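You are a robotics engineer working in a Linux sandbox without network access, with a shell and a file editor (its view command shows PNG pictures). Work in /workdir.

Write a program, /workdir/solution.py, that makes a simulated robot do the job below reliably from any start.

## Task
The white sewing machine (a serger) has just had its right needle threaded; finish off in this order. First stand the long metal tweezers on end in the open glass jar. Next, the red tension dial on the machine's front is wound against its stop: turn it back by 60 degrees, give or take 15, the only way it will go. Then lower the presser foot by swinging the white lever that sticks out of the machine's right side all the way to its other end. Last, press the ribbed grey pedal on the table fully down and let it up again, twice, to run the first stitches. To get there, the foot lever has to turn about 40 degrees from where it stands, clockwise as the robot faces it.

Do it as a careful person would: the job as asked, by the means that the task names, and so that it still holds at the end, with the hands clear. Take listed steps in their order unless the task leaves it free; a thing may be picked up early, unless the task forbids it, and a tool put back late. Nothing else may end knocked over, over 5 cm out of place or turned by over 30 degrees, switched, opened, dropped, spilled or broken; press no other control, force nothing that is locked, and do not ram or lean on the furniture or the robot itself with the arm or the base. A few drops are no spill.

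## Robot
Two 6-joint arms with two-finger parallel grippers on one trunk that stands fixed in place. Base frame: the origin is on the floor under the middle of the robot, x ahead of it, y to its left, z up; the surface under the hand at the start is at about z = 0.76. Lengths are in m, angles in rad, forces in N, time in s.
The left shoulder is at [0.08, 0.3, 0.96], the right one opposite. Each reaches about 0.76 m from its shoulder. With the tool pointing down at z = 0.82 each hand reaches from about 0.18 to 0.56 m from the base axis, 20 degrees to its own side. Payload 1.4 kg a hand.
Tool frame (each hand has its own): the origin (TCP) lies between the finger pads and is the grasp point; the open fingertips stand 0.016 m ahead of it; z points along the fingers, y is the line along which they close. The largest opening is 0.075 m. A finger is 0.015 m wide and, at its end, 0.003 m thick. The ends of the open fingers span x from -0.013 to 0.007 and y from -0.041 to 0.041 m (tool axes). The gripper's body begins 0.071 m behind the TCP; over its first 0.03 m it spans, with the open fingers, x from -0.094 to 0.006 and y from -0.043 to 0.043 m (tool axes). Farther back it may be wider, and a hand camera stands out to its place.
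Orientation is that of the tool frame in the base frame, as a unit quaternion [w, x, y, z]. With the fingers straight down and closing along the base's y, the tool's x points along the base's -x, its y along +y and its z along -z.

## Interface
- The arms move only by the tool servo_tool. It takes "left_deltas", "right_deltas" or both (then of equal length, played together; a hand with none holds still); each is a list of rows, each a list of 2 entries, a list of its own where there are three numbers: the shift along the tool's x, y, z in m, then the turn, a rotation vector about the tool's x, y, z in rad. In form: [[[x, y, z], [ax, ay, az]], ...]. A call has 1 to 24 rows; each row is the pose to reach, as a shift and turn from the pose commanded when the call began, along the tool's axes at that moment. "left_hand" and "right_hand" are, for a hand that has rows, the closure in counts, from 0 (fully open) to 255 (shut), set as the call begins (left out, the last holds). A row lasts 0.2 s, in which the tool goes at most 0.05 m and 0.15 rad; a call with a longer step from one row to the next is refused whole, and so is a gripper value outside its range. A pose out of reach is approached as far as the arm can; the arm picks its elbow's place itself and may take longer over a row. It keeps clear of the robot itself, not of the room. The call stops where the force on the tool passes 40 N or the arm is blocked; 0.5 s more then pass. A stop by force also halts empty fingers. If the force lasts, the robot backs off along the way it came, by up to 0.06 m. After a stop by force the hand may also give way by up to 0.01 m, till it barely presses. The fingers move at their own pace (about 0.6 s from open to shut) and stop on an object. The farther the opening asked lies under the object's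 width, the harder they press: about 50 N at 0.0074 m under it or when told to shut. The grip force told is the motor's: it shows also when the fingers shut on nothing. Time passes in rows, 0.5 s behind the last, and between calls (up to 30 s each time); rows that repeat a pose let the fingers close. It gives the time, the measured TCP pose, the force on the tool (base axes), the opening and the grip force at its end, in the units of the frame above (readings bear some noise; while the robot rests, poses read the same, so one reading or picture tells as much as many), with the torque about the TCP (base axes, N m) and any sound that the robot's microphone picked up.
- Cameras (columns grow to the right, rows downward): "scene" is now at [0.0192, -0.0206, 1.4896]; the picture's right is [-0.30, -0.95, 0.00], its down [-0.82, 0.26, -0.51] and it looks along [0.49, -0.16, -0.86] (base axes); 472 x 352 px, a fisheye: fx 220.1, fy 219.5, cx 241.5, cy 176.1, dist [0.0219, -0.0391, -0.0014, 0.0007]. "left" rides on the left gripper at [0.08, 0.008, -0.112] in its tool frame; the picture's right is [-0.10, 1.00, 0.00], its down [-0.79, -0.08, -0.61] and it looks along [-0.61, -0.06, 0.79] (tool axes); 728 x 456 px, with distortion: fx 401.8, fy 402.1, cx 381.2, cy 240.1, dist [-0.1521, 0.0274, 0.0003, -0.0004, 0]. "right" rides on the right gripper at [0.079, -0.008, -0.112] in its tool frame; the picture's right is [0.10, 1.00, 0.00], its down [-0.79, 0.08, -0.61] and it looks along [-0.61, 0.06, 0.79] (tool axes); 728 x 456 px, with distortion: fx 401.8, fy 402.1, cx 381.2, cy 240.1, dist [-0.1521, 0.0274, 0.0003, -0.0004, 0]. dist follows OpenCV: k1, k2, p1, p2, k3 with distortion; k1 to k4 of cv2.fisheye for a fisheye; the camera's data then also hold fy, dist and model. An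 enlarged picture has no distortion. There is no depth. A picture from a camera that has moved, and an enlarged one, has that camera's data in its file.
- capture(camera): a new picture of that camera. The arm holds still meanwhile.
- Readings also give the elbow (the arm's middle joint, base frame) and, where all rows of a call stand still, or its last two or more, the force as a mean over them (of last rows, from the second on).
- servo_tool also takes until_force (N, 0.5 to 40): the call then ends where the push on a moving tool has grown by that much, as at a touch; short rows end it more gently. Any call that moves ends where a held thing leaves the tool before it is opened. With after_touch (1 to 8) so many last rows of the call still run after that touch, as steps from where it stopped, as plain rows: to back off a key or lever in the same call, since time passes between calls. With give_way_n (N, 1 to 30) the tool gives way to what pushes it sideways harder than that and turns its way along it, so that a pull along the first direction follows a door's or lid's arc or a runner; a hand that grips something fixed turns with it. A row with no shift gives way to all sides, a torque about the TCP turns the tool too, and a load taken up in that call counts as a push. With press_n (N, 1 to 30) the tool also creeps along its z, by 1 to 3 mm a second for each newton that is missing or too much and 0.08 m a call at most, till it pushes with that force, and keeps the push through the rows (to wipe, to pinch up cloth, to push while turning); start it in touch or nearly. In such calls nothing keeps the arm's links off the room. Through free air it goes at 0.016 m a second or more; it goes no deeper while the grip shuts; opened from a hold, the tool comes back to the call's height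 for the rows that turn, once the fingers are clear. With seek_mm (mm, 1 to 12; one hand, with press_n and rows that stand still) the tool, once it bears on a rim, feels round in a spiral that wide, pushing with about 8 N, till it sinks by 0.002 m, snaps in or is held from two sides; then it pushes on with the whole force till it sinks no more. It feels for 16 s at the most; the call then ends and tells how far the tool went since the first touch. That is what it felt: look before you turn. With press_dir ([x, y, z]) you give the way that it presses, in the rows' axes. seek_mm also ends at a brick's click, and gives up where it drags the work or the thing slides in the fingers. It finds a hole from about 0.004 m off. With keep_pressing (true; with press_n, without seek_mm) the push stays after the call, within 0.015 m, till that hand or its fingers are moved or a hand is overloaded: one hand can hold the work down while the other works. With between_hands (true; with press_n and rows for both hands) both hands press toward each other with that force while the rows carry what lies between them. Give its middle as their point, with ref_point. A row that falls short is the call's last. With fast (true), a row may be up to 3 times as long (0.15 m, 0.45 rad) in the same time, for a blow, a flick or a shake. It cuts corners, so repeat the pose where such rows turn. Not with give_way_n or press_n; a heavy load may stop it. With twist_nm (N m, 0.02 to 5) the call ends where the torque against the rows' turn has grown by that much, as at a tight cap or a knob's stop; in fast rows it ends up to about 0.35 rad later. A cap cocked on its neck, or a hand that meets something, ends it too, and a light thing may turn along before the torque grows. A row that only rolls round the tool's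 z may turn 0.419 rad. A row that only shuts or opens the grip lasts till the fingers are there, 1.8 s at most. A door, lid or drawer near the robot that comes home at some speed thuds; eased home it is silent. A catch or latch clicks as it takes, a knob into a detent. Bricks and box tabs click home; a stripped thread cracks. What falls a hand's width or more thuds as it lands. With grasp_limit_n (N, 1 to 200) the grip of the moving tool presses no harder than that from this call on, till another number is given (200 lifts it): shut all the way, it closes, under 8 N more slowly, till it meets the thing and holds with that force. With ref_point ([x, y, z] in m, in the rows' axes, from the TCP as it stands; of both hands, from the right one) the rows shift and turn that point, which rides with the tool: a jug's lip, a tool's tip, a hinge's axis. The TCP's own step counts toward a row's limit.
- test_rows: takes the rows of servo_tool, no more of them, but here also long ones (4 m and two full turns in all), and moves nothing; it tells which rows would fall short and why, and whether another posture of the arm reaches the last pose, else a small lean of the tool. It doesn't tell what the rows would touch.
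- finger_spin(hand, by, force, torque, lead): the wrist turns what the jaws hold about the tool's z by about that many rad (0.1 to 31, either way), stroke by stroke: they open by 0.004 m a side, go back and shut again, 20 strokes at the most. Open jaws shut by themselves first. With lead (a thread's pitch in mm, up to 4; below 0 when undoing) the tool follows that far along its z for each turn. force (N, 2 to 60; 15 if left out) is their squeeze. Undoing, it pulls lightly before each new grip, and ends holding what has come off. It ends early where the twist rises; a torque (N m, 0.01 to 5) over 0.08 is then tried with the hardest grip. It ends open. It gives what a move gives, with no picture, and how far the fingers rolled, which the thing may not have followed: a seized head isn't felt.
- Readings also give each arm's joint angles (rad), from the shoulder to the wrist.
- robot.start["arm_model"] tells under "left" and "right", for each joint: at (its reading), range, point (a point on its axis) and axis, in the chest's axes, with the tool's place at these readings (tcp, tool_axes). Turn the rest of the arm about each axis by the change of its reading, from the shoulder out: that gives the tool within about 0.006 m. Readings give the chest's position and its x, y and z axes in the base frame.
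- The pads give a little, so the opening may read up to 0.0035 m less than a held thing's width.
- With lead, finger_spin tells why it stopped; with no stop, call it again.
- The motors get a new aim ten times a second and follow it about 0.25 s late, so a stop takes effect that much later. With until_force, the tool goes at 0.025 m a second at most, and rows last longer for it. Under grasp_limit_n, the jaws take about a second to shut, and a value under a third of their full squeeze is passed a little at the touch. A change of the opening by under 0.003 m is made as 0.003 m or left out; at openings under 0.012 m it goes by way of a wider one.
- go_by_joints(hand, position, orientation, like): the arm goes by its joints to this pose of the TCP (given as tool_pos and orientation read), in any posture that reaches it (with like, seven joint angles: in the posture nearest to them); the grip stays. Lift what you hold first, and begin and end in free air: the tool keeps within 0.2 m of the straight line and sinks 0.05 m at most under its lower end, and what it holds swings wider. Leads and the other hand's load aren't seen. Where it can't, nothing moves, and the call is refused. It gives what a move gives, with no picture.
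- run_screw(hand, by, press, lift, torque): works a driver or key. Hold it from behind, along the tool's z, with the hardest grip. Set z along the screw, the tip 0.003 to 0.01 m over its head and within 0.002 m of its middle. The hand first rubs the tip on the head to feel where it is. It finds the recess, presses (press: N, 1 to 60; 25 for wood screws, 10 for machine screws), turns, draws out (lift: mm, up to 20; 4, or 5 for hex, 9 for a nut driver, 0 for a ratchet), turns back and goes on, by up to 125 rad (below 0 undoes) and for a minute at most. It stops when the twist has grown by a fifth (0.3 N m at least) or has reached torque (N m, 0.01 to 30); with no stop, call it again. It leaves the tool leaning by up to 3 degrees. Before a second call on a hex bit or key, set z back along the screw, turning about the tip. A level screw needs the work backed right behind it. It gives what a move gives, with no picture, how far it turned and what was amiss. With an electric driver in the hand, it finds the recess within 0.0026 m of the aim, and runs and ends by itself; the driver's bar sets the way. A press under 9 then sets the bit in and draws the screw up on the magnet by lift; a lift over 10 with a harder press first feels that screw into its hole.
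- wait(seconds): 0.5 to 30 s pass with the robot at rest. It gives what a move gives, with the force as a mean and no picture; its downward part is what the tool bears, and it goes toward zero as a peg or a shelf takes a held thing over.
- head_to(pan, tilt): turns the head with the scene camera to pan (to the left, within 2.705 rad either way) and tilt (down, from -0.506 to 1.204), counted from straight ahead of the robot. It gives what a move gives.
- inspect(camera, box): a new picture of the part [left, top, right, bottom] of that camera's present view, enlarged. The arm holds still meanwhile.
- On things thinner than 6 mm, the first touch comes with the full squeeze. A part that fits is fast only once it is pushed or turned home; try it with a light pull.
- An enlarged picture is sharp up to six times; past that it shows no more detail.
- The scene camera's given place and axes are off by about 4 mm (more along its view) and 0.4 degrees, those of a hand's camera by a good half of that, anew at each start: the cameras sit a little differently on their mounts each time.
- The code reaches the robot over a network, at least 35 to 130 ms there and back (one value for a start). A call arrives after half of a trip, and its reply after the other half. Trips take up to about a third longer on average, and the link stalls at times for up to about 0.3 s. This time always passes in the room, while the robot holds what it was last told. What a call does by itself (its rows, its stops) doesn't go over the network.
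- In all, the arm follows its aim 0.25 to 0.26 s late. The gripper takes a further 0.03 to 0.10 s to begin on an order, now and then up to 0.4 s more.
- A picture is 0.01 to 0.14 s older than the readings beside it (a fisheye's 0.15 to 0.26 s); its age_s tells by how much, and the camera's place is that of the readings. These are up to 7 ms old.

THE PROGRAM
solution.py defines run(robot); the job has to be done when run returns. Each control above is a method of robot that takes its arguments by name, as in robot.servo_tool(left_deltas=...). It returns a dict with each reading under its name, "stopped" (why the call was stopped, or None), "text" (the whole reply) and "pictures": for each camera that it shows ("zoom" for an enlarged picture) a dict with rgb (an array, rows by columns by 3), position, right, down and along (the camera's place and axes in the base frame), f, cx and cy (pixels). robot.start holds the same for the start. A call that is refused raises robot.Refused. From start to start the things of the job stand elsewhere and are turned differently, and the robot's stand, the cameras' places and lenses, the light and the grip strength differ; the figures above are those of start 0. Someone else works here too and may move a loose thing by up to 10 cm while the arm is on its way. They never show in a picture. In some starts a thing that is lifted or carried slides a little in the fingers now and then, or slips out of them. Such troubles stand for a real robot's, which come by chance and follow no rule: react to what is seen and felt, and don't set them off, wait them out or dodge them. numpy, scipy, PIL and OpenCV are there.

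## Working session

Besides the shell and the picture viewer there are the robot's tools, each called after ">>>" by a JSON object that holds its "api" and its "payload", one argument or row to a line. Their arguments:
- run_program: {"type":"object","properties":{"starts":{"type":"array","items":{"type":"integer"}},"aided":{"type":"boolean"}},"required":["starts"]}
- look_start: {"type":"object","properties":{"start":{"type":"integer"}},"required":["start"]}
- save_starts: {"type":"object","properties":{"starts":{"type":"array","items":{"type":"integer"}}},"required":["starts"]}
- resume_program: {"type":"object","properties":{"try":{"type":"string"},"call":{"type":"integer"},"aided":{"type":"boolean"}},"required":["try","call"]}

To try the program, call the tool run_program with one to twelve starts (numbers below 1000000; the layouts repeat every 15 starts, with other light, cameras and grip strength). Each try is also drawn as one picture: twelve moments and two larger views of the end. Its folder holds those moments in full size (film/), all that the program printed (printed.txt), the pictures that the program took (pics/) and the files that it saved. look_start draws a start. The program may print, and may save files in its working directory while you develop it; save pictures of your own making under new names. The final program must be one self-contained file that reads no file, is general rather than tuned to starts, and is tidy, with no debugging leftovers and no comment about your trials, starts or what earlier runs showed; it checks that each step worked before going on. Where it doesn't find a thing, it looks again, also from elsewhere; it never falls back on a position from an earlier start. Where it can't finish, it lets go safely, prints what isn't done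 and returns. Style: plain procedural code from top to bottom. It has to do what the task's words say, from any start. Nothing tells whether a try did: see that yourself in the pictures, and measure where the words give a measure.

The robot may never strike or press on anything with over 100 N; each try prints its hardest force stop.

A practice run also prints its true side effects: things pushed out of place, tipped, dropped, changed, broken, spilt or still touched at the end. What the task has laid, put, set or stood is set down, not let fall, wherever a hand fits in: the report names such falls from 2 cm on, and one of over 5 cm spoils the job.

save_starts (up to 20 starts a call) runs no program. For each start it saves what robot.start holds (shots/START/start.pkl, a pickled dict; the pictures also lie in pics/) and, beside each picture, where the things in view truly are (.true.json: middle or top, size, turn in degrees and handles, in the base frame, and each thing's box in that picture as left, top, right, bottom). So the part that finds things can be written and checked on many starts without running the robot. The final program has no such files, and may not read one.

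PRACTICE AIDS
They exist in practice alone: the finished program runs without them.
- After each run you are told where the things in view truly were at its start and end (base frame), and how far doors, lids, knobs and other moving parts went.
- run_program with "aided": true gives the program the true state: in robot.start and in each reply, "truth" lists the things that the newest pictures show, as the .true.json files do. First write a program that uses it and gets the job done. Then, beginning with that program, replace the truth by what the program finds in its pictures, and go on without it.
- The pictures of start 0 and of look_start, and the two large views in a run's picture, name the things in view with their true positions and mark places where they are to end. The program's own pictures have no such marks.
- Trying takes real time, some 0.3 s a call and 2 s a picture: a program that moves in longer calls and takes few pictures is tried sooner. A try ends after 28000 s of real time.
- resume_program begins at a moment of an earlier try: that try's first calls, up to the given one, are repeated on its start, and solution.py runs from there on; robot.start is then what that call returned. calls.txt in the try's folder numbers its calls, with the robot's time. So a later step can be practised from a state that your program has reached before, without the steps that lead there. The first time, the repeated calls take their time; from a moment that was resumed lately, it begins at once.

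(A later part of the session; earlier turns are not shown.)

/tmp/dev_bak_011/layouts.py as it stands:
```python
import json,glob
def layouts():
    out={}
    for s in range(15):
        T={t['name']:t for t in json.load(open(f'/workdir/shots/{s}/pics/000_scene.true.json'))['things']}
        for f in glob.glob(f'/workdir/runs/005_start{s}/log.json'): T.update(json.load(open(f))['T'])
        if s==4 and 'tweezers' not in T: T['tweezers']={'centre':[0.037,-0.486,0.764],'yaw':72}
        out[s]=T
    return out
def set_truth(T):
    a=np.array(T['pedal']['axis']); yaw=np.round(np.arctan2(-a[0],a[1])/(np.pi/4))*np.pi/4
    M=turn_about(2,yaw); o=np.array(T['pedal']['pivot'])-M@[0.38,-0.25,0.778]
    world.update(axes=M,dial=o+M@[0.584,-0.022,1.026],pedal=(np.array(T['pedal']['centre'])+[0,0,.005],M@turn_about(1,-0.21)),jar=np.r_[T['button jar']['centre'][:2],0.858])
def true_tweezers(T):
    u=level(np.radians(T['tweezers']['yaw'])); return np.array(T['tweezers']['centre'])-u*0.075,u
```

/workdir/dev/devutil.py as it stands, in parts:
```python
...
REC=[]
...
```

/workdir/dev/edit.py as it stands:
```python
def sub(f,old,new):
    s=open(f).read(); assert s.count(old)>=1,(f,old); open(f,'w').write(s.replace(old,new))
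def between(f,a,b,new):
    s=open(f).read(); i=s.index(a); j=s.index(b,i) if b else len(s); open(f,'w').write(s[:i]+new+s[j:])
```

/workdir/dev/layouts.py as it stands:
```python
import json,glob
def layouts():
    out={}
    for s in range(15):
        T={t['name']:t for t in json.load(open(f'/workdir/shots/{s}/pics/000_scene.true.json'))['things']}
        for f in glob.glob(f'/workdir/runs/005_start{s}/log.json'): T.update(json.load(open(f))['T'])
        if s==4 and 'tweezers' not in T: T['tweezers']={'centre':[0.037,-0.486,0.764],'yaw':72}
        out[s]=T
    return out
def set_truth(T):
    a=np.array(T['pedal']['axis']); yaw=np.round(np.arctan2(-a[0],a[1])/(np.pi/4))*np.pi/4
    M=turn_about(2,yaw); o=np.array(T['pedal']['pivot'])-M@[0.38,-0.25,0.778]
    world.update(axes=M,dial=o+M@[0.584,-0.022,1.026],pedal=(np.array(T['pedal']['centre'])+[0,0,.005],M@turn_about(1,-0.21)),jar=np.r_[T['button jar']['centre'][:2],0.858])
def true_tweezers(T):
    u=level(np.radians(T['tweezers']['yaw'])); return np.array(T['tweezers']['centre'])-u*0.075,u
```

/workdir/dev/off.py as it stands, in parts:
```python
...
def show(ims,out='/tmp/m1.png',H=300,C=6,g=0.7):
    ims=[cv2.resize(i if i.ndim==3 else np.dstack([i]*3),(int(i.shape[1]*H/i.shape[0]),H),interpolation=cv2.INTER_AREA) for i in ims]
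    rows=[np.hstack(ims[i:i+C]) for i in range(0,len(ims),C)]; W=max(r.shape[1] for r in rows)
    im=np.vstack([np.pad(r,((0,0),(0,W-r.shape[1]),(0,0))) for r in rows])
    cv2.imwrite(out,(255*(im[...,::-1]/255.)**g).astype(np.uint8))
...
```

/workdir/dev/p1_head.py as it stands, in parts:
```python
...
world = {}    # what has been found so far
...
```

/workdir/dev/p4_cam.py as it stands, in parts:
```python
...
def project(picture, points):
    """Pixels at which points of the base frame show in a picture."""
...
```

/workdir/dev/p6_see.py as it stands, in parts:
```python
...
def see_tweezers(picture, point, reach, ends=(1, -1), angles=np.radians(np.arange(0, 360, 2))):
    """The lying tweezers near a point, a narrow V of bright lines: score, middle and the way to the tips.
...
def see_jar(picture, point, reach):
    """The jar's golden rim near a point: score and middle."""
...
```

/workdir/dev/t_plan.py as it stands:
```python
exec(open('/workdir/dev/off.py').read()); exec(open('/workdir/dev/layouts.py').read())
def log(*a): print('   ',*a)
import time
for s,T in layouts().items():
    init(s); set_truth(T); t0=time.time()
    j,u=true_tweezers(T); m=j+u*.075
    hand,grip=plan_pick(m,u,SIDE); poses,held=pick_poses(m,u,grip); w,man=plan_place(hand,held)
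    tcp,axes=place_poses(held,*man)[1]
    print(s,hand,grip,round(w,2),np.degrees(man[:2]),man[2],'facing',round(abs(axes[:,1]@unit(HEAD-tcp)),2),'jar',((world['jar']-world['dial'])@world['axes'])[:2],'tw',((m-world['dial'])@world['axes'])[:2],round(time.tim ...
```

>>> {"api": "run_program", "payload": {
  "starts": [17,37,42],
  "aided": true
}}

```text
start 17: the program ran to its end; ended at 178 s after 168 calls; force stops 0; side effects: none; picture: runs/013_start17/film.png
truly, at the start (base frame, m): button jar middle [0.256, -0.054, 0.809], turned -169.0 degrees; foot lever middle [0.762, -0.258, 0.951], turned to 36.0 degrees (shut -8.0, open 36.0); pedal middle [0.542, -0.35, 0.797], turned to -0.0 degrees (shut 0.0, open 12.0); woven swatch middle [0.54, 0.269, 0.761], its own corners [[0.474, 0.309, 0.761], [0.48, 0.224, 0.761], [0.605, 0.23, 0.761], [0.599, 0.314, 0.761]], 100% lying open; foot control middle [0.542, -0.35, 0.769], turned -90.0 degrees; woven swatch middle [0.545, 0.384, 0.761], its own corners [[0.486, 0.433, 0.761], [0.479, 0.349, 0.761], [0.603, 0.335, 0.761], [0.61, 0.419, 0.761]], 100% lying open; jersey swatch middle [0.54, 0.494, 0.76], its own corners [[0.475, 0.535, 0.76], [0.479, 0.45, 0.76], [0.604, 0.454, 0.76], [0.6, 0.538, 0.76]], 100% lying open; front cover middle [0.617, -0.18, 0.786], turned to 90.0 degrees (shut 0.0, open 90.0); serger plug middle [0.535, -0.535, 0.801], turned -90.0 degrees; lint brush middle [0.671, 0.369, 0.765], turned -85.0 degrees; pin dish middle [0.695, 0.222, 0.771], turned -90.0 degrees; fabric offcut middle [0.545, 0.572, 0.761], its own corners [[0.497, 0.582, 0.761], [0.501, 0.558, 0.761], [0.593, 0.563, 0.761], [0.588, 0.588, 0.761]], 100% lying open; threading lever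 middle [0.696, -0.15, 0.823], turned to -0.0 degrees (shut 0.0, open 80.0); needle pack middle [0.735, 0.3, 0.763], turned -96.0 degrees; fabric offcut middle [0.544, 0.611, 0.761], its own corners [[0.5, 0.633, 0.761], [0.498, 0.609, 0.761], [0.588, 0.591, 0.761], [0.59, 0.615, 0.761]], 100% lying open; needle pack middle [0.739, 0.355, 0.763], turned -89.0 degrees
truly, at the end (base frame, m): tweezers middle [0.326, -0.182, 0.764], turned -134.0 degrees; button jar middle [0.256, -0.054, 0.809], turned -169.0 degrees; foot lever middle [0.762, -0.258, 0.951], turned to 36.0 degrees (shut -8.0, open 36.0); pedal middle [0.542, -0.35, 0.797], turned to -0.0 degrees (shut 0.0, open 12.0); tweezer leg middle [0.335, -0.181, 0.764], turned to -0.0 degrees (shut 0.0, open 5.0); foot control middle [0.542, -0.35, 0.769], turned -90.0 degrees; front cover middle [0.617, -0.18, 0.786], turned to 90.0 degrees (shut 0.0, open 90.0); serger plug middle [0.535, -0.535, 0.801], turned -90.0 degrees; threading lever middle [0.696, -0.15, 0.823], turned to -0.0 degrees (shut 0.0, open 80.0); looper air button middle [0.714, -0.185, 0.86], slid to -0.0 (shut 0.0, open 0.002)
truly, parts that move: foot lever turns from -8 (shut) to 36 (open) degrees: 36 at the start, 36 to 36 on the way, 36 at the end; pedal turns from 0 (shut) to 12 (open) degrees: -0 at the start, -0 to -0 on the way, -0 at the end; front cover turns from 0 (shut) to 90 (open) degrees: 90 at the start, 90 to 90 on the way, 90 at the end; threading lever turns from 0 (shut) to 80 (open) degrees: -0 at the start, -0 to -0 on the way, -0 at the end; feed dog slides from -3 (shut) to 3 (open) mm: 0 at the start, 0 to 0 on the way, 0 at the end; presser foot slides from -1 (shut) to 5 (open) mm: 5 at the start, 5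 to 5 on the way, 5 at the end; red tension dial turns from -60 (shut) to 60 (open) degrees: -60 at the start, -60 to -60 on the way, -60 at the end; tweezer leg turns from 0 (shut) to 5 (open) degrees: -0 at the start, -0 to 4.6 on the way, -0 at the end

start 37: the program ran to its end; ended at 196 s after 178 calls; force stops 0; side effects: none; picture: runs/013_start37/film.png
truly, at the start (base frame, m): tweezers middle [0.269, -0.26, 0.764], turned 133.0 degrees; button jar middle [0.245, -0.032, 0.809], turned 2.0 degrees; foot lever middle [0.662, -0.208, 0.951], turned to 36.0 degrees (shut -8.0, open 36.0); pedal middle [0.442, -0.3, 0.797], turned to -0.0 degrees (shut 0.0, open 12.0); foot control middle [0.442, -0.3, 0.769], turned -90.0 degrees; woven swatch middle [0.44, 0.319, 0.761], its own corners [[0.374, 0.359, 0.761], [0.38, 0.274, 0.761], [0.505, 0.28, 0.761], [0.499, 0.364, 0.761]], 100% lying open; tweezer leg middle [0.278, -0.262, 0.764], turned to -0.0 degrees (shut 0.0, open 5.0); woven swatch middle [0.445, 0.434, 0.761], its own corners [[0.386, 0.483, 0.761], [0.379, 0.399, 0.761], [0.503, 0.385, 0.761], [0.51, 0.469, 0.761]], 100% lying open; serger plug middle [0.435, -0.485, 0.801], turned -90.0 degrees; pin dish middle [0.595, 0.272, 0.771], turned -90.0 degrees; front cover middle [0.517, -0.13, 0.786], turned to 90.0 degrees (shut 0.0, open 90.0); lint brush middle [0.571, 0.419, 0.765], turned -85.0 degrees; needle pack middle [0.635, 0.35, 0.763], turned -96.0 degrees; serger cord middle [0.644, -0.36, 0.792]; looper air button middle [0.614, -0.135, 0.86], slid to -0.0 (shut 0.0, open 0.002); jersey swatch middle [0.44, 0.544, 0.76], its own corners [[0.375, 0.585, 0.76], [0.379, 0.5, 0.76], [0.504, 0.504, 0.76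], [0.5, 0.588, 0.76]], 100% lying open
truly, at the end (base frame, m): tweezers middle [0.295, -0.1, 0.761], turned -115.0 degrees; button jar middle [0.245, -0.032, 0.809], turned 2.0 degrees; foot lever middle [0.662, -0.208, 0.951], turned to 36.0 degrees (shut -8.0, open 36.0); pedal middle [0.442, -0.3, 0.797], turned to -0.0 degrees (shut 0.0, open 12.0); tweezer leg middle [0.299, -0.093, 0.767], turned to -0.0 degrees (shut 0.0, open 5.0); foot control middle [0.442, -0.3, 0.769], turned -90.0 degrees; front cover middle [0.517, -0.13, 0.786], turned to 90.0 degrees (shut 0.0, open 90.0); threading lever middle [0.596, -0.1, 0.823], turned to -0.0 degrees (shut 0.0, open 80.0); looper air button middle [0.614, -0.135, 0.86], slid to -0.0 (shut 0.0, open 0.002); looper fine-tuning knob middle [0.649, -0.085, 0.878], turned to -0.0 degrees (shut -90.0, open 50.0); feed dog middle [0.62, 0.015, 0.869], slid to 0.0 (shut -0.003, open 0.003); needle bar middle [0.621, 0.012, 0.927], slid to 0.0 (shut 0.0, open 0.025); differential feed dial middle [0.666, -0.189, 0.815], turned to 0.0 degrees (shut -60.0, open 60.0); presser foot middle [0.639, 0.014, 0.892], slid to 0.005 (shut -0.001, open 0.005); foot control cord middle [0.667, -0.288, 0.788]; serger cord middle [0.644, -0.36, 0.792]
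truly, parts that move: foot lever turns from -8 (shut) to 36 (open) degrees: 36 at the start, 36 to 36 on the way, 36 at the end; pedal turns from 0 (shut) to 12 (open) degrees: -0 at the start, -0 to -0 on the way, -0 at the end; tweezer leg turns from 0 (shut) to 5 (open) degrees: -0 at the start, -0 to 4.6 on the way, -0 at the end; front cover turns from 0 (shut) to 90 (open) degrees: 90 at the start, 90 to 90 on the way, 90 at the end; looper air button slides from 0 (shut) to 2 (open) mm: -0 at the start, -0 to -0 on the way, -0 at the end; threading lever turns from 0 (shut) to 80 (open) degrees: -0 at the start, -0 to -0 on the way, -0 at the end; looper fine-tuning knob turns from -90 (shut) to 50 (open) degrees: -0 at the start, -0 to -0 on the way, -0 at the end; red tension dial turns from -60 (shut) to 60 (open) degrees: -60 at the start, -60 to -60 on the way, -60 at the end

start 42: the program ran to its end; ended at 201 s after 185 calls; force stops 0; side effects: none; picture: runs/013_start42/film.png
truly, at the start (base frame, m): button jar middle [0.349, -0.081, 0.809], turned -129.0 degrees; foot lever middle [0.712, -0.258, 0.951], turned to 36.0 degrees (shut -8.0, open 36.0); pedal middle [0.492, -0.35, 0.797], turned to -0.0 degrees (shut 0.0, open 12.0); foot control middle [0.492, -0.35, 0.769], turned -90.0 degrees; woven swatch middle [0.49, 0.269, 0.761], its own corners [[0.424, 0.309, 0.761], [0.43, 0.224, 0.761], [0.555, 0.23, 0.761], [0.549, 0.314, 0.761]], 100% lying open; woven swatch middle [0.495, 0.384, 0.761], its own corners [[0.436, 0.433, 0.761], [0.429, 0.349, 0.761], [0.553, 0.335, 0.761], [0.56, 0.419, 0.761]], 100% lying open; front cover middle [0.567, -0.18, 0.786], turned to 90.0 degrees (shut 0.0, open 90.0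); jersey swatch middle [0.49, 0.494, 0.76], its own corners [[0.425, 0.535, 0.76], [0.429, 0.45, 0.76], [0.554, 0.454, 0.76], [0.55, 0.538, 0.76]], 100% lying open; serger plug middle [0.485, -0.535, 0.801], turned -90.0 degrees; lint brush middle [0.621, 0.369, 0.765], turned -85.0 degrees; pin dish middle [0.645, 0.222, 0.771], turned -90.0 degrees; threading lever middle [0.646, -0.15, 0.823], turned to -0.0 degrees (shut 0.0, open 80.0); tailors chalk middle [0.603, 0.485, 0.763], turned -90.0 degrees; needle pack middle [0.685, 0.3, 0.763], turned -96.0 degrees; fabric offcut middle [0.495, 0.572, 0.761], its own corners [[0.447, 0.582, 0.761], [0.451, 0.558, 0.761], [0.543, 0.563, 0.761], [0.538, 0.588, 0.761]], 100% lying open; needle pack middle [0.689, 0.355, 0.763], turned -89.0 degrees
truly, at the end (base frame, m): tweezers middle [0.329, -0.041, 0.764], turned 14.0 degrees; button jar middle [0.349, -0.081, 0.809], turned -129.0 degrees; foot lever middle [0.712, -0.258, 0.951], turned to 36.0 degrees (shut -8.0, open 36.0); pedal middle [0.492, -0.35, 0.797], turned to -0.0 degrees (shut 0.0, open 12.0); tweezer leg middle [0.321, -0.038, 0.764], turned to -0.0 degrees (shut 0.0, open 5.0); woven swatch middle [0.49, 0.269, 0.761], its own corners [[0.424, 0.309, 0.761], [0.43, 0.224, 0.761], [0.555, 0.23, 0.761], [0.549, 0.314, 0.761]], 100% lying open; front cover middle [0.567, -0.18, 0.786], turned to 90.0 degrees (shut 0.0, open 90.0); feed dog middle [0.67, -0.035, 0.869], slid to 0.0 (shut -0.003, open 0.003); needle bar middle [0.671, -0.038, 0.927], slid to 0.0 (shut 0.0, open 0.025); woven swatch middle [0.495, 0.384, 0.761], its own corners [[0.436, 0.433, 0.761], [0.429, 0.349, 0.761], [0.553, 0.335, 0.761], [0.56, 0.419, 0.761]], 100% lying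 open; pin dish middle [0.645, 0.222, 0.771], turned -90.0 degrees; presser foot middle [0.689, -0.036, 0.892], slid to 0.005 (shut -0.001, open 0.005); threading lever middle [0.646, -0.15, 0.823], turned to -0.0 degrees (shut 0.0, open 80.0); white thread tail middle [0.727, -0.01, 0.872]; looper air button middle [0.664, -0.185, 0.86], slid to -0.0 (shut 0.0, open 0.002); looper fine-tuning knob middle [0.699, -0.135, 0.878], turned to -0.0 degrees (shut -90.0, open 50.0)
truly, parts that move: foot lever turns from -8 (shut) to 36 (open) degrees: 36 at the start, 36 to 36 on the way, 36 at the end; pedal turns from 0 (shut) to 12 (open) degrees: -0 at the start, -0 to -0 on the way, -0 at the end; front cover turns from 0 (shut) to 90 (open) degrees: 90 at the start, 90 to 90 on the way, 90 at the end; threading lever turns from 0 (shut) to 80 (open) degrees: -0 at the start, -0 to -0 on the way, -0 at the end; differential feed dial turns from -60 (shut) to 60 (open) degrees: 0 at the start, 0 to 0 on the way, 0 at the end; looper fine-tuning knob turns from -90 (shut) to 50 (open) degrees: -0 at the start, -0 to -0 on the way, -0 at the end; feed dog slides from -3 (shut) to 3 (open) mm: 0 at the start, 0 to 0 on the way, 0 at the end; needle bar slides from 0 (shut) to 25 (open) mm: 0 at the start, 0 to 0 on the way, 0 at the end
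```

```bash
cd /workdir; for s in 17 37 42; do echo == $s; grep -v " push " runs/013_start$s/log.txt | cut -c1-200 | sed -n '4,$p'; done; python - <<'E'
exec(open('/workdir/dev/off.py').read())
ims=[]
for s in (17,37,42):
    R=pickle.load(open(f'runs/013_start{s}/REC.pkl','rb'))
    ims+=[R[0]['picture']['rgb']]+[r['picture']['rgb'] for r in R[-4:]]
show(ims,H=380,C=5)
E
```

```text
== 17
46s tw found [ 0.3019 -0.3068  0.767 ] [0.301, -0.307, 0.764]
46s [(1.23, 'right', (1, 1, 0.25)), (1.16, 'right', (1, 1, 0.05)), (1.16, 'right', (1, 1, -0.08)), (0.83, 'right', (1, -1, 0.35))]
98s jar [ 0.254  -0.0532  0.858 ] by hand 0.504264235496521 [ 0.2508 -0.0492  0.858 ] [0.256, -0.054, 0.809]
105s tw by hand 0.87 [ 0.3011 -0.3052  0.767 ] -76.00000000000001 [0.301, -0.307, 0.764] -78.0
105s [(1.23, 'right', (1, 1, 0.25)), (1.23, 'right', (1, 1, 0.05)), (1.16, 'right', (1, 1, -0.08)), (0.94, 'right', (1, -1, 0.35))]
114s tw low 0.79 [ 0.3003 -0.302   0.767 ] -76.00000000000001 [0.301, -0.307, 0.764]
123s down [-0.0009  0.0011  0.0065] [-0.6 -1.1  1.1]
125s shut [-0.0003  0.001   0.0067] 0.0018
129s lifted 0.0018 tip err tool [-3.9482  6.3816  7.3809] dir [0.9635 0.0437 0.2641] tip-jar [  54.9277 -327.4904   69.8517]
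134s []
159s dropped [ 0.326 -0.182  0.764] {'name': 'tweezers', 'centre': [0.326, -0.182, 0.764], 'size': [0.15, 0.007, 0.008], 'yaw': -134.0, 'tilt': 180, 'foot_top_z': [0.76, 0.768]} None
== 37
50s tw found [ 0.277  -0.2676  0.767 ] [0.269, -0.26, 0.764]
50s [(1.16, 'right', (1, 1, -0.08)), (0.79, 'right', (1, 1, 0.05))]
111s jar [ 0.2473 -0.034   0.858 ] by hand 0.7290642261505127 [ 0.2369 -0.038   0.858 ] [0.245, -0.032, 0.809]
116s tw by hand 0.78 [ 0.2682 -0.2612  0.767 ] 133.00000000000003 [0.269, -0.26, 0.764] 133.0
116s [(0.89, 'right', (1, 1, 0.05)), (0.86, 'right', (1, 1, -0.08))]
124s tw low 0.88 [ 0.2698 -0.2604  0.767 ] 133.00000000000003 [0.269, -0.26, 0.764]
135s down [ 0.0003 -0.0011  0.0013] [0.3 0.9 6.4]
136s shut [-0.0007 -0.001   0.0014] 0.002
141s lifted 0.002 tip err tool [2.3976 2.2195 4.6394] dir [0.9987 0.0178 0.0481] tip-jar [ -28.1094 -171.1963   75.    ]
148s []
174s dropped [ 0.295 -0.1    0.761] {'name': 'tweezers', 'centre': [0.295, -0.1, 0.761], 'size': [0.15, 0.007, 0.008], 'yaw': -115.0, 'tilt': 90, 'foot_top_z': [0.755, 0.768]} None
== 42
57s tw found [ 0.2516 -0.1998  0.767 ] [0.254, -0.199, 0.764]
57s [(0.99, 'left', (1, -1, 0.35)), (0.66, 'right', (-1, 1, 0.25)), (0.66, 'right', (-1, 1, 0.05)), (0.63, 'right', (-1, 1, -0.08))]
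111s jar [ 0.3412 -0.0806  0.858 ] by hand 0.463053435087204 [ 0.338  -0.0694  0.858 ] [0.349, -0.081, 0.809]
118s tw by hand 0.89 [ 0.2444 -0.1934  0.767 ] -77.49999999999997 [0.254, -0.199, 0.764] -77.0
118s [(0.66, 'left', (1, -1, 0.35))]
126s tw low 0.94 [ 0.246  -0.1966  0.767 ] -76.99999999999999 [0.254, -0.199, 0.764]
137s down [ 0.0009 -0.003   0.0036] [-1.5  4.9  1.1]
139s shut [ 0.0009 -0.003   0.0036] 0.0017
144s lifted 0.0017 tip err tool [-2.1259  4.5793  4.7052] dir [-0.941   0.0113  0.3383] tip-jar [ -82.6285 -185.9605   75.    ]
151s []
177s dropped [ 0.329 -0.041  0.764] {'name': 'tweezers', 'centre': [0.329, -0.041, 0.764], 'size': [0.15, 0.007, 0.008], 'yaw': 14.0, 'tilt': 180, 'foot_top_z': [0.76, 0.768]} None
```

View /tmp/m1.png

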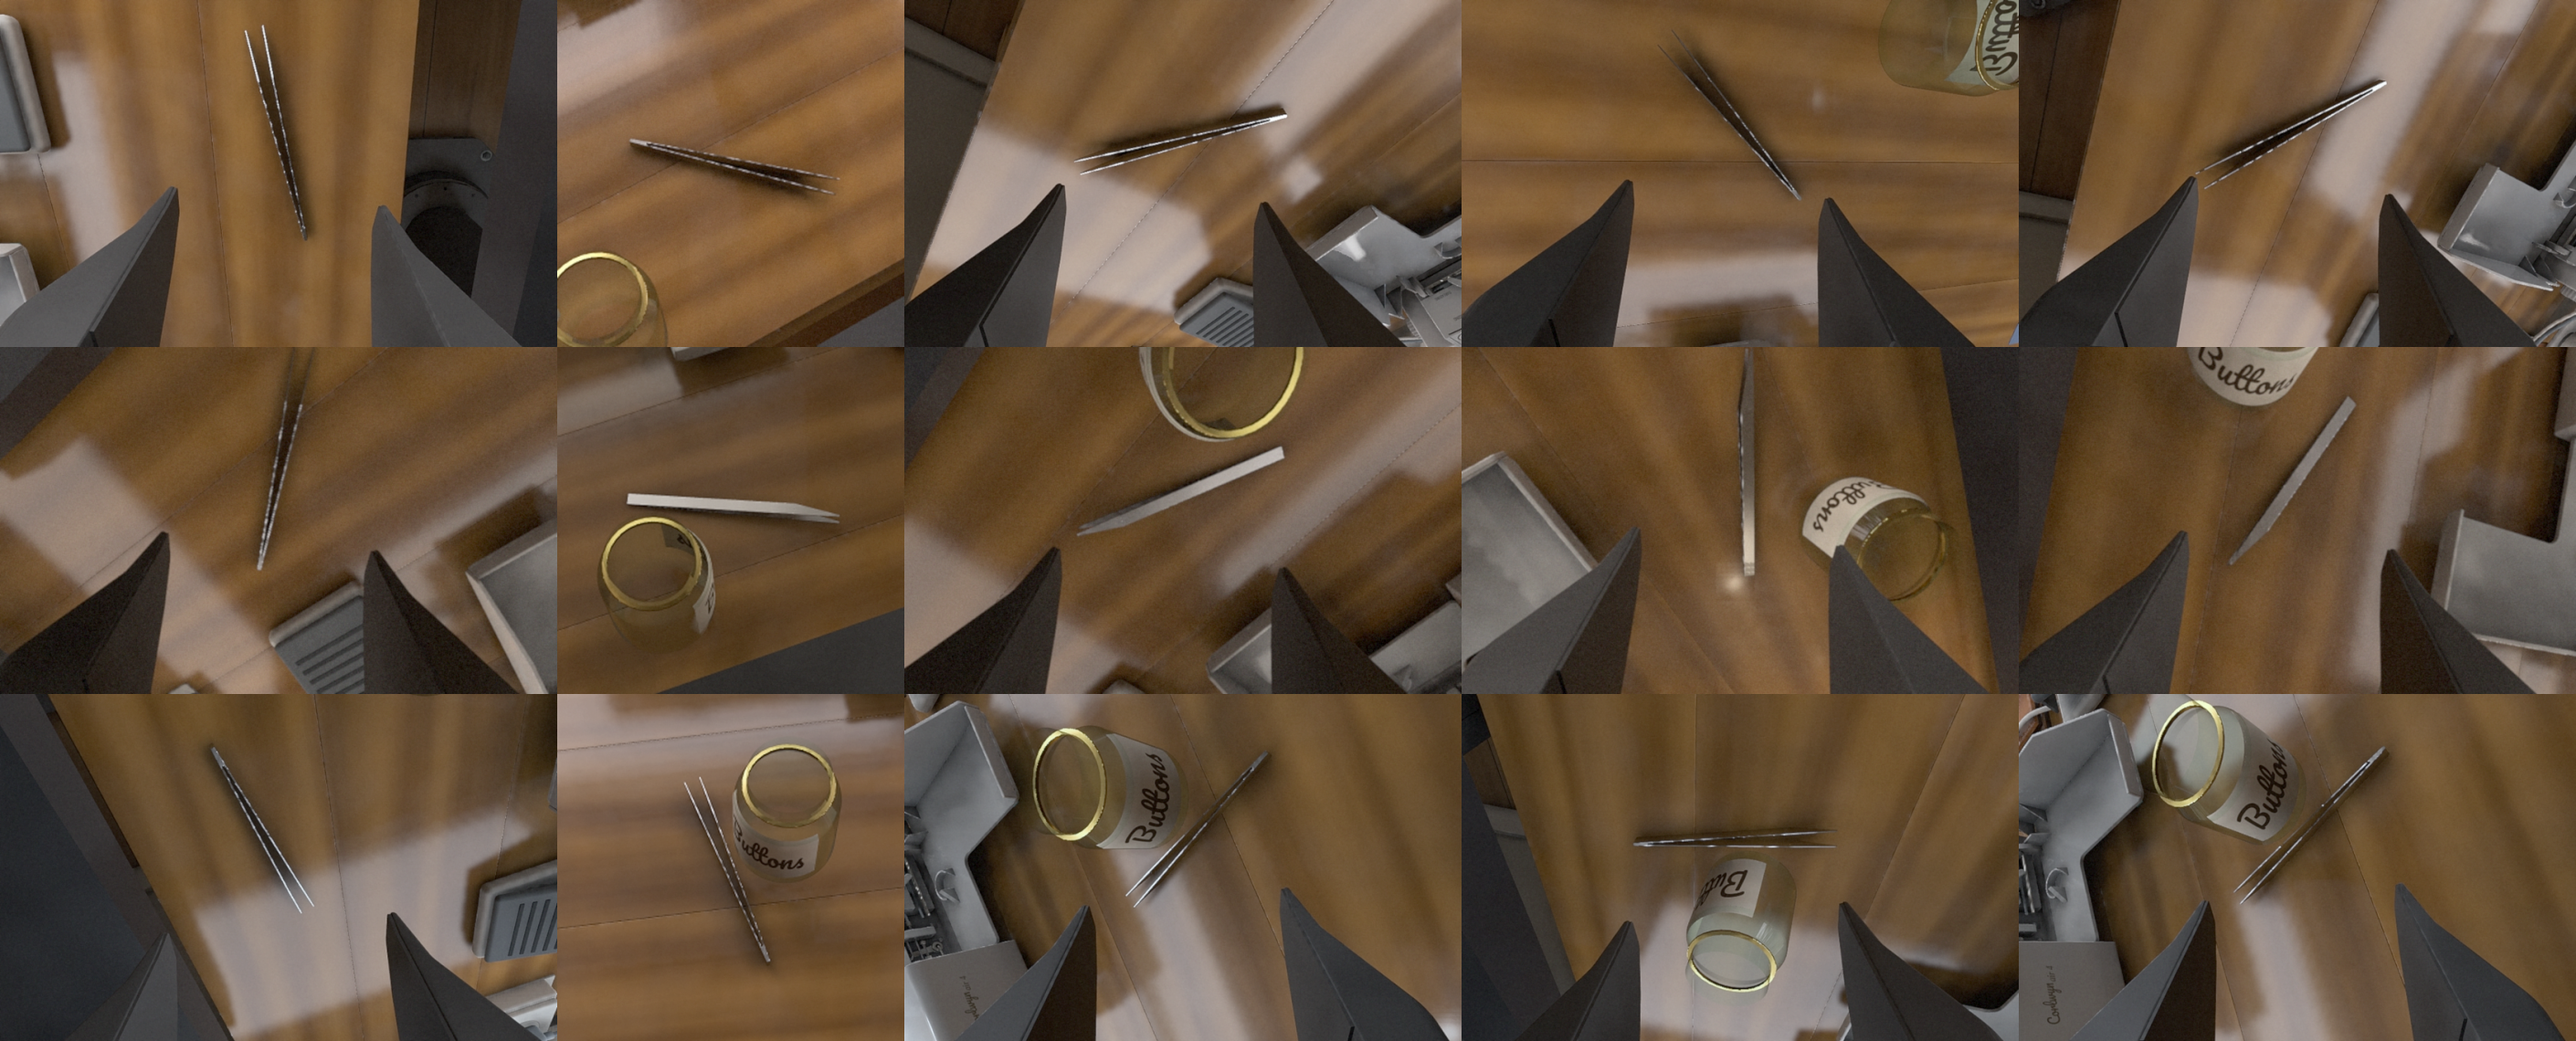

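```bash
cd /workdir; grep " push \|down" runs/013_start17/log.txt | cut -c1-150; cat > /tmp/a7.py <<'E'
exec(open('/workdir/dev/off.py').read())
def log(*a): pass
for s in (37,42,17):
    R=pickle.load(open(f'runs/013_start{s}/REC.pkl','rb'))
    for r in R[-4:]:
        world.update(r['world']); P=r['picture']; T=r['truth']
        tw=np.array(T['tweezers']['centre']); sc,m,u=see_tweezers(P,tw,0.1)
        out=f"{s} {r['name']} tw {sc:.2f} {(m-tw)[:2]*1000}"
        if 'button jar' in T:
            j=np.r_[T['button jar']['centre'][:2],.858]; d=(j-P['position']); out+=f" slope {d[:2]/-d[2]}"
            for JAR_HEIGHT in (0.088,0.098,0.104,0.11):
                sc,e=see_jar(P,j,0.07); out+=f" | {sc:.2f} {((e-j)[:2]*1000).round(0)}"
        print(out)
print(T['button jar'])
E
python /tmp/a7.py
```

```text
116s push 4 [2.8344 1.4792 0.3228] [0.3 0.  0. ] [-0.7 -0.9  1.4] []
117s push 10 [1.7089 0.6933 0.0792] [ 0.1 -0.1  0. ] [-0.1  0.4  1.2] []
118s push 15 [-0.5733  0.2507 -0.2666] [ 0.1 -0.1 -0.1] [0.1 0.5 2.4] []
119s push 18 [-0.9242  0.1854  0.3275] [ 0.1 -0.  -0.1] [-0.1 -0.6  6.2] []
120s push 18 [-0.5668 -0.6053  0.0176] [-0.3  0.2  0. ] [-2.8  2.8 13.5] []
122s push 18 [ 0.394   0.3533 -0.1941] [-0.8  0.9 -0.4] [-4.8  4.6 19.6] []
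123s down [-0.0009  0.0011  0.0065] [-0.6 -1.1  1.1]
37 head tw 0.31 [ 1.6 -3.2] slope [ 0.381 -0.02 ] | 0.81 [ 6. -4.] | 0.80 [ 2. -3.] | 0.77 [-1. -3.] | 0.72 [-3. -3.]
37 above tw 0.31 [-18.4  13.6] slope [0.237 0.123] | 0.49 [-6.  2.] | 0.46 [-9.  2.] | 0.41 [-11.   1.] | 0.37 [-14.   1.]
37 above tw 0.24 [ 2.4 -3.2] slope [-0.546  0.848] | 0.14 [-4. -3.] | 0.15 [  2. -11.] | 0.11 [  6. -14.] | 0.08 [ 11. -18.]
37 above tw 0.28 [-0.8 -0.8] slope [0.138 0.951] | 0.03 [ -3. -14.] | 0.02 [ -5. -21.] | 0.02 [ -6. -25.] | 0.02 [ -7. -29.]
42 head tw 0.89 [0.  0.8] slope [ 0.539 -0.118] | 0.82 [-3. -1.] | 0.78 [-9.  1.] | 0.73 [-12.   2.] | 0.67 [-15.   2.]
42 above tw 0.83 [-4.8  4. ] slope [ 0.994 -0.797] | 0.66 [-10.   8.] | 0.25 [-22.  14.] | 0.21 [-24.  24.] | 0.21 [-29.  30.]
42 above tw 0.87 [-8.8  0.8] slope [-0.119 -1.313] | 0.61 [-6.  8.] | 0.36 [-6. 22.] | 0.28 [-6. 30.] | 0.23 [-7. 37.]
42 above tw 0.87 [-3.2  4.8] slope [ 0.926 -1.29 ] | 0.63 [-9. 11.] | 0.24 [-21.  22.] | 0.21 [-27.  27.] | 0.20 [-33.  33.]
17 head tw 0.84 [ 7.2 -2.4] slope [ 0.396 -0.036] | 0.49 [ 2. -1.] | 0.48 [-2.  0.] | 0.46 [-5.  1.] | 0.45 [-7.  1.]
17 above tw 0.87 [-2.4  3.2] slope [0.51  0.203] | 0.02 [ 42. -42.] | 0.03 [ 42. -41.] | 0.02 [ 38. -42.] | 0.03 [ 33. -42.]
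17 above tw 0.78 [-2.4  3.2] slope [-0.142  1.398] | 0.09 [-10.  -2.] | 0.08 [-10. -14.] | 0.08 [-10. -21.] | 0.07 [-10. -28.]
17 above tw 0.85 [-1.6  8. ] slope [0.405 0.806] | 0.01 [ 15. -42.] | 0.01 [ 33. -44.] | 0.01 [ 42. -56.] | 0.01 [ 42. -57.]
{'name': 'button jar', 'centre': [0.256, -0.054, 0.809], 'size': [0.072, 0.072, 0.098], 'yaw': -169.0, 'tilt': 0, 'foot_top_z': [0.76, 0.858]}
```

```bash
cd /workdir; cat > /tmp/a8.py <<'E'
exec(open('/workdir/dev/off.py').read())
def log(*a): pass
D=[]
for s in (37,42):
    R=pickle.load(open(f'runs/013_start{s}/REC.pkl','rb'))
    D+=[r for r in R[-4:] if 'button jar' in r['truth']]
D=[D[i] for i in (0,1,2,4,5,6,7)]
for JAR_HEIGHT in (0.080,0.084,0.088,0.092):
  for RIM_RADIUS in (0.0285,0.0295,0.0305):
    out=[]
    for r in D:
        j=np.r_[r['truth']['button jar']['centre'][:2],.858]; sc,e=see_jar(r['picture'],j,0.07); out.append(f"{sc:.2f} {((e-j)[:2]*1000).round(0)}")
    print(JAR_HEIGHT,RIM_RADIUS,' | '.join(out))
P=D[4]['picture']; j=np.r_[D[4]['truth']['button jar']['centre'][:2],.82]; u,v=project(P,j).astype(int)
Q=D[5]['picture']; u2,v2=project(Q,j).astype(int)
show([P['rgb'][max(0,v-130):v+130,max(0,u-130):u+130],Q['rgb'][max(0,v2-130):v2+130,max(0,u2-130):u2+130]],H=600)
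E
python /tmp/a8.py
```

```text
0.08 0.0285 0.79 [ 9. -4.] | 0.48 [-3.  2.] | 0.10 [-10.  -1.] | 0.82 [ 1. -2.] | 0.87 [-3.  2.] | 0.71 [-7. -2.] | 0.87 [-3.  2.]
0.08 0.0295 0.78 [ 8. -4.] | 0.49 [-4.  2.] | 0.13 [-8.  3.] | 0.76 [ 1. -2.] | 0.76 [-3.  2.] | 0.67 [-7. -2.] | 0.79 [-2.  2.]
0.08 0.0305 0.59 [ 8. -4.] | 0.48 [-5.  3.] | 0.16 [-8.  2.] | 0.52 [ 0. -2.] | 0.46 [-4.  2.] | 0.49 [-8. -1.] | 0.50 [-3.  2.]
0.084 0.0285 0.80 [ 7. -4.] | 0.49 [-4.  2.] | 0.11 [-7. -2.] | 0.82 [-1. -1.] | 0.82 [-7.  5.] | 0.71 [-6.  2.] | 0.83 [-6.  6.]
0.084 0.0295 0.76 [ 6. -4.] | 0.48 [-5.  2.] | 0.15 [-6.  0.] | 0.73 [-2. -1.] | 0.55 [-7.  5.] | 0.55 [-7.  3.] | 0.56 [-6.  6.]
0.084 0.0305 0.55 [ 6. -4.] | 0.46 [-6.  3.] | 0.17 [-6.  0.] | 0.47 [-3. -1.] | 0.31 [-10.   5.] | 0.40 [-8.  5.] | 0.32 [-9.  7.]
0.088 0.0285 0.81 [ 6. -4.] | 0.49 [-6.  2.] | 0.14 [-4. -3.] | 0.82 [-3. -1.] | 0.66 [-10.   8.] | 0.61 [-6.  8.] | 0.63 [-9. 11.]
0.088 0.0295 0.72 [ 5. -3.] | 0.48 [-6.  2.] | 0.17 [-3. -3.] | 0.68 [-4. -1.] | 0.35 [-13.   7.] | 0.44 [-7.  9.] | 0.35 [-12.  11.]
0.088 0.0305 0.50 [ 4. -4.] | 0.43 [-7.  3.] | 0.14 [-3. -3.] | 0.44 [-6.  0.] | 0.23 [-14.   7.] | 0.33 [-8. 10.] | 0.24 [-14.  11.]
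0.092 0.0285 0.81 [ 4. -3.] | 0.47 [-6.  2.] | 0.15 [-2. -6.] | 0.81 [-6.  0.] | 0.42 [-15.  11.] | 0.49 [-6. 14.] | 0.39 [-14.  16.]
0.092 0.0295 0.69 [ 3. -3.] | 0.45 [-8.  2.] | 0.15 [-1. -6.] | 0.63 [-6.  0.] | 0.26 [-18.  10.] | 0.37 [-7. 14.] | 0.26 [-16.  16.]
0.092 0.0305 0.45 [ 2. -3.] | 0.40 [-9.  3.] | 0.11 [ 0. -5.] | 0.40 [-8.  1.] | 0.21 [-14.  16.] | 0.29 [-8. 15.] | 0.21 [-18.  14.]
```

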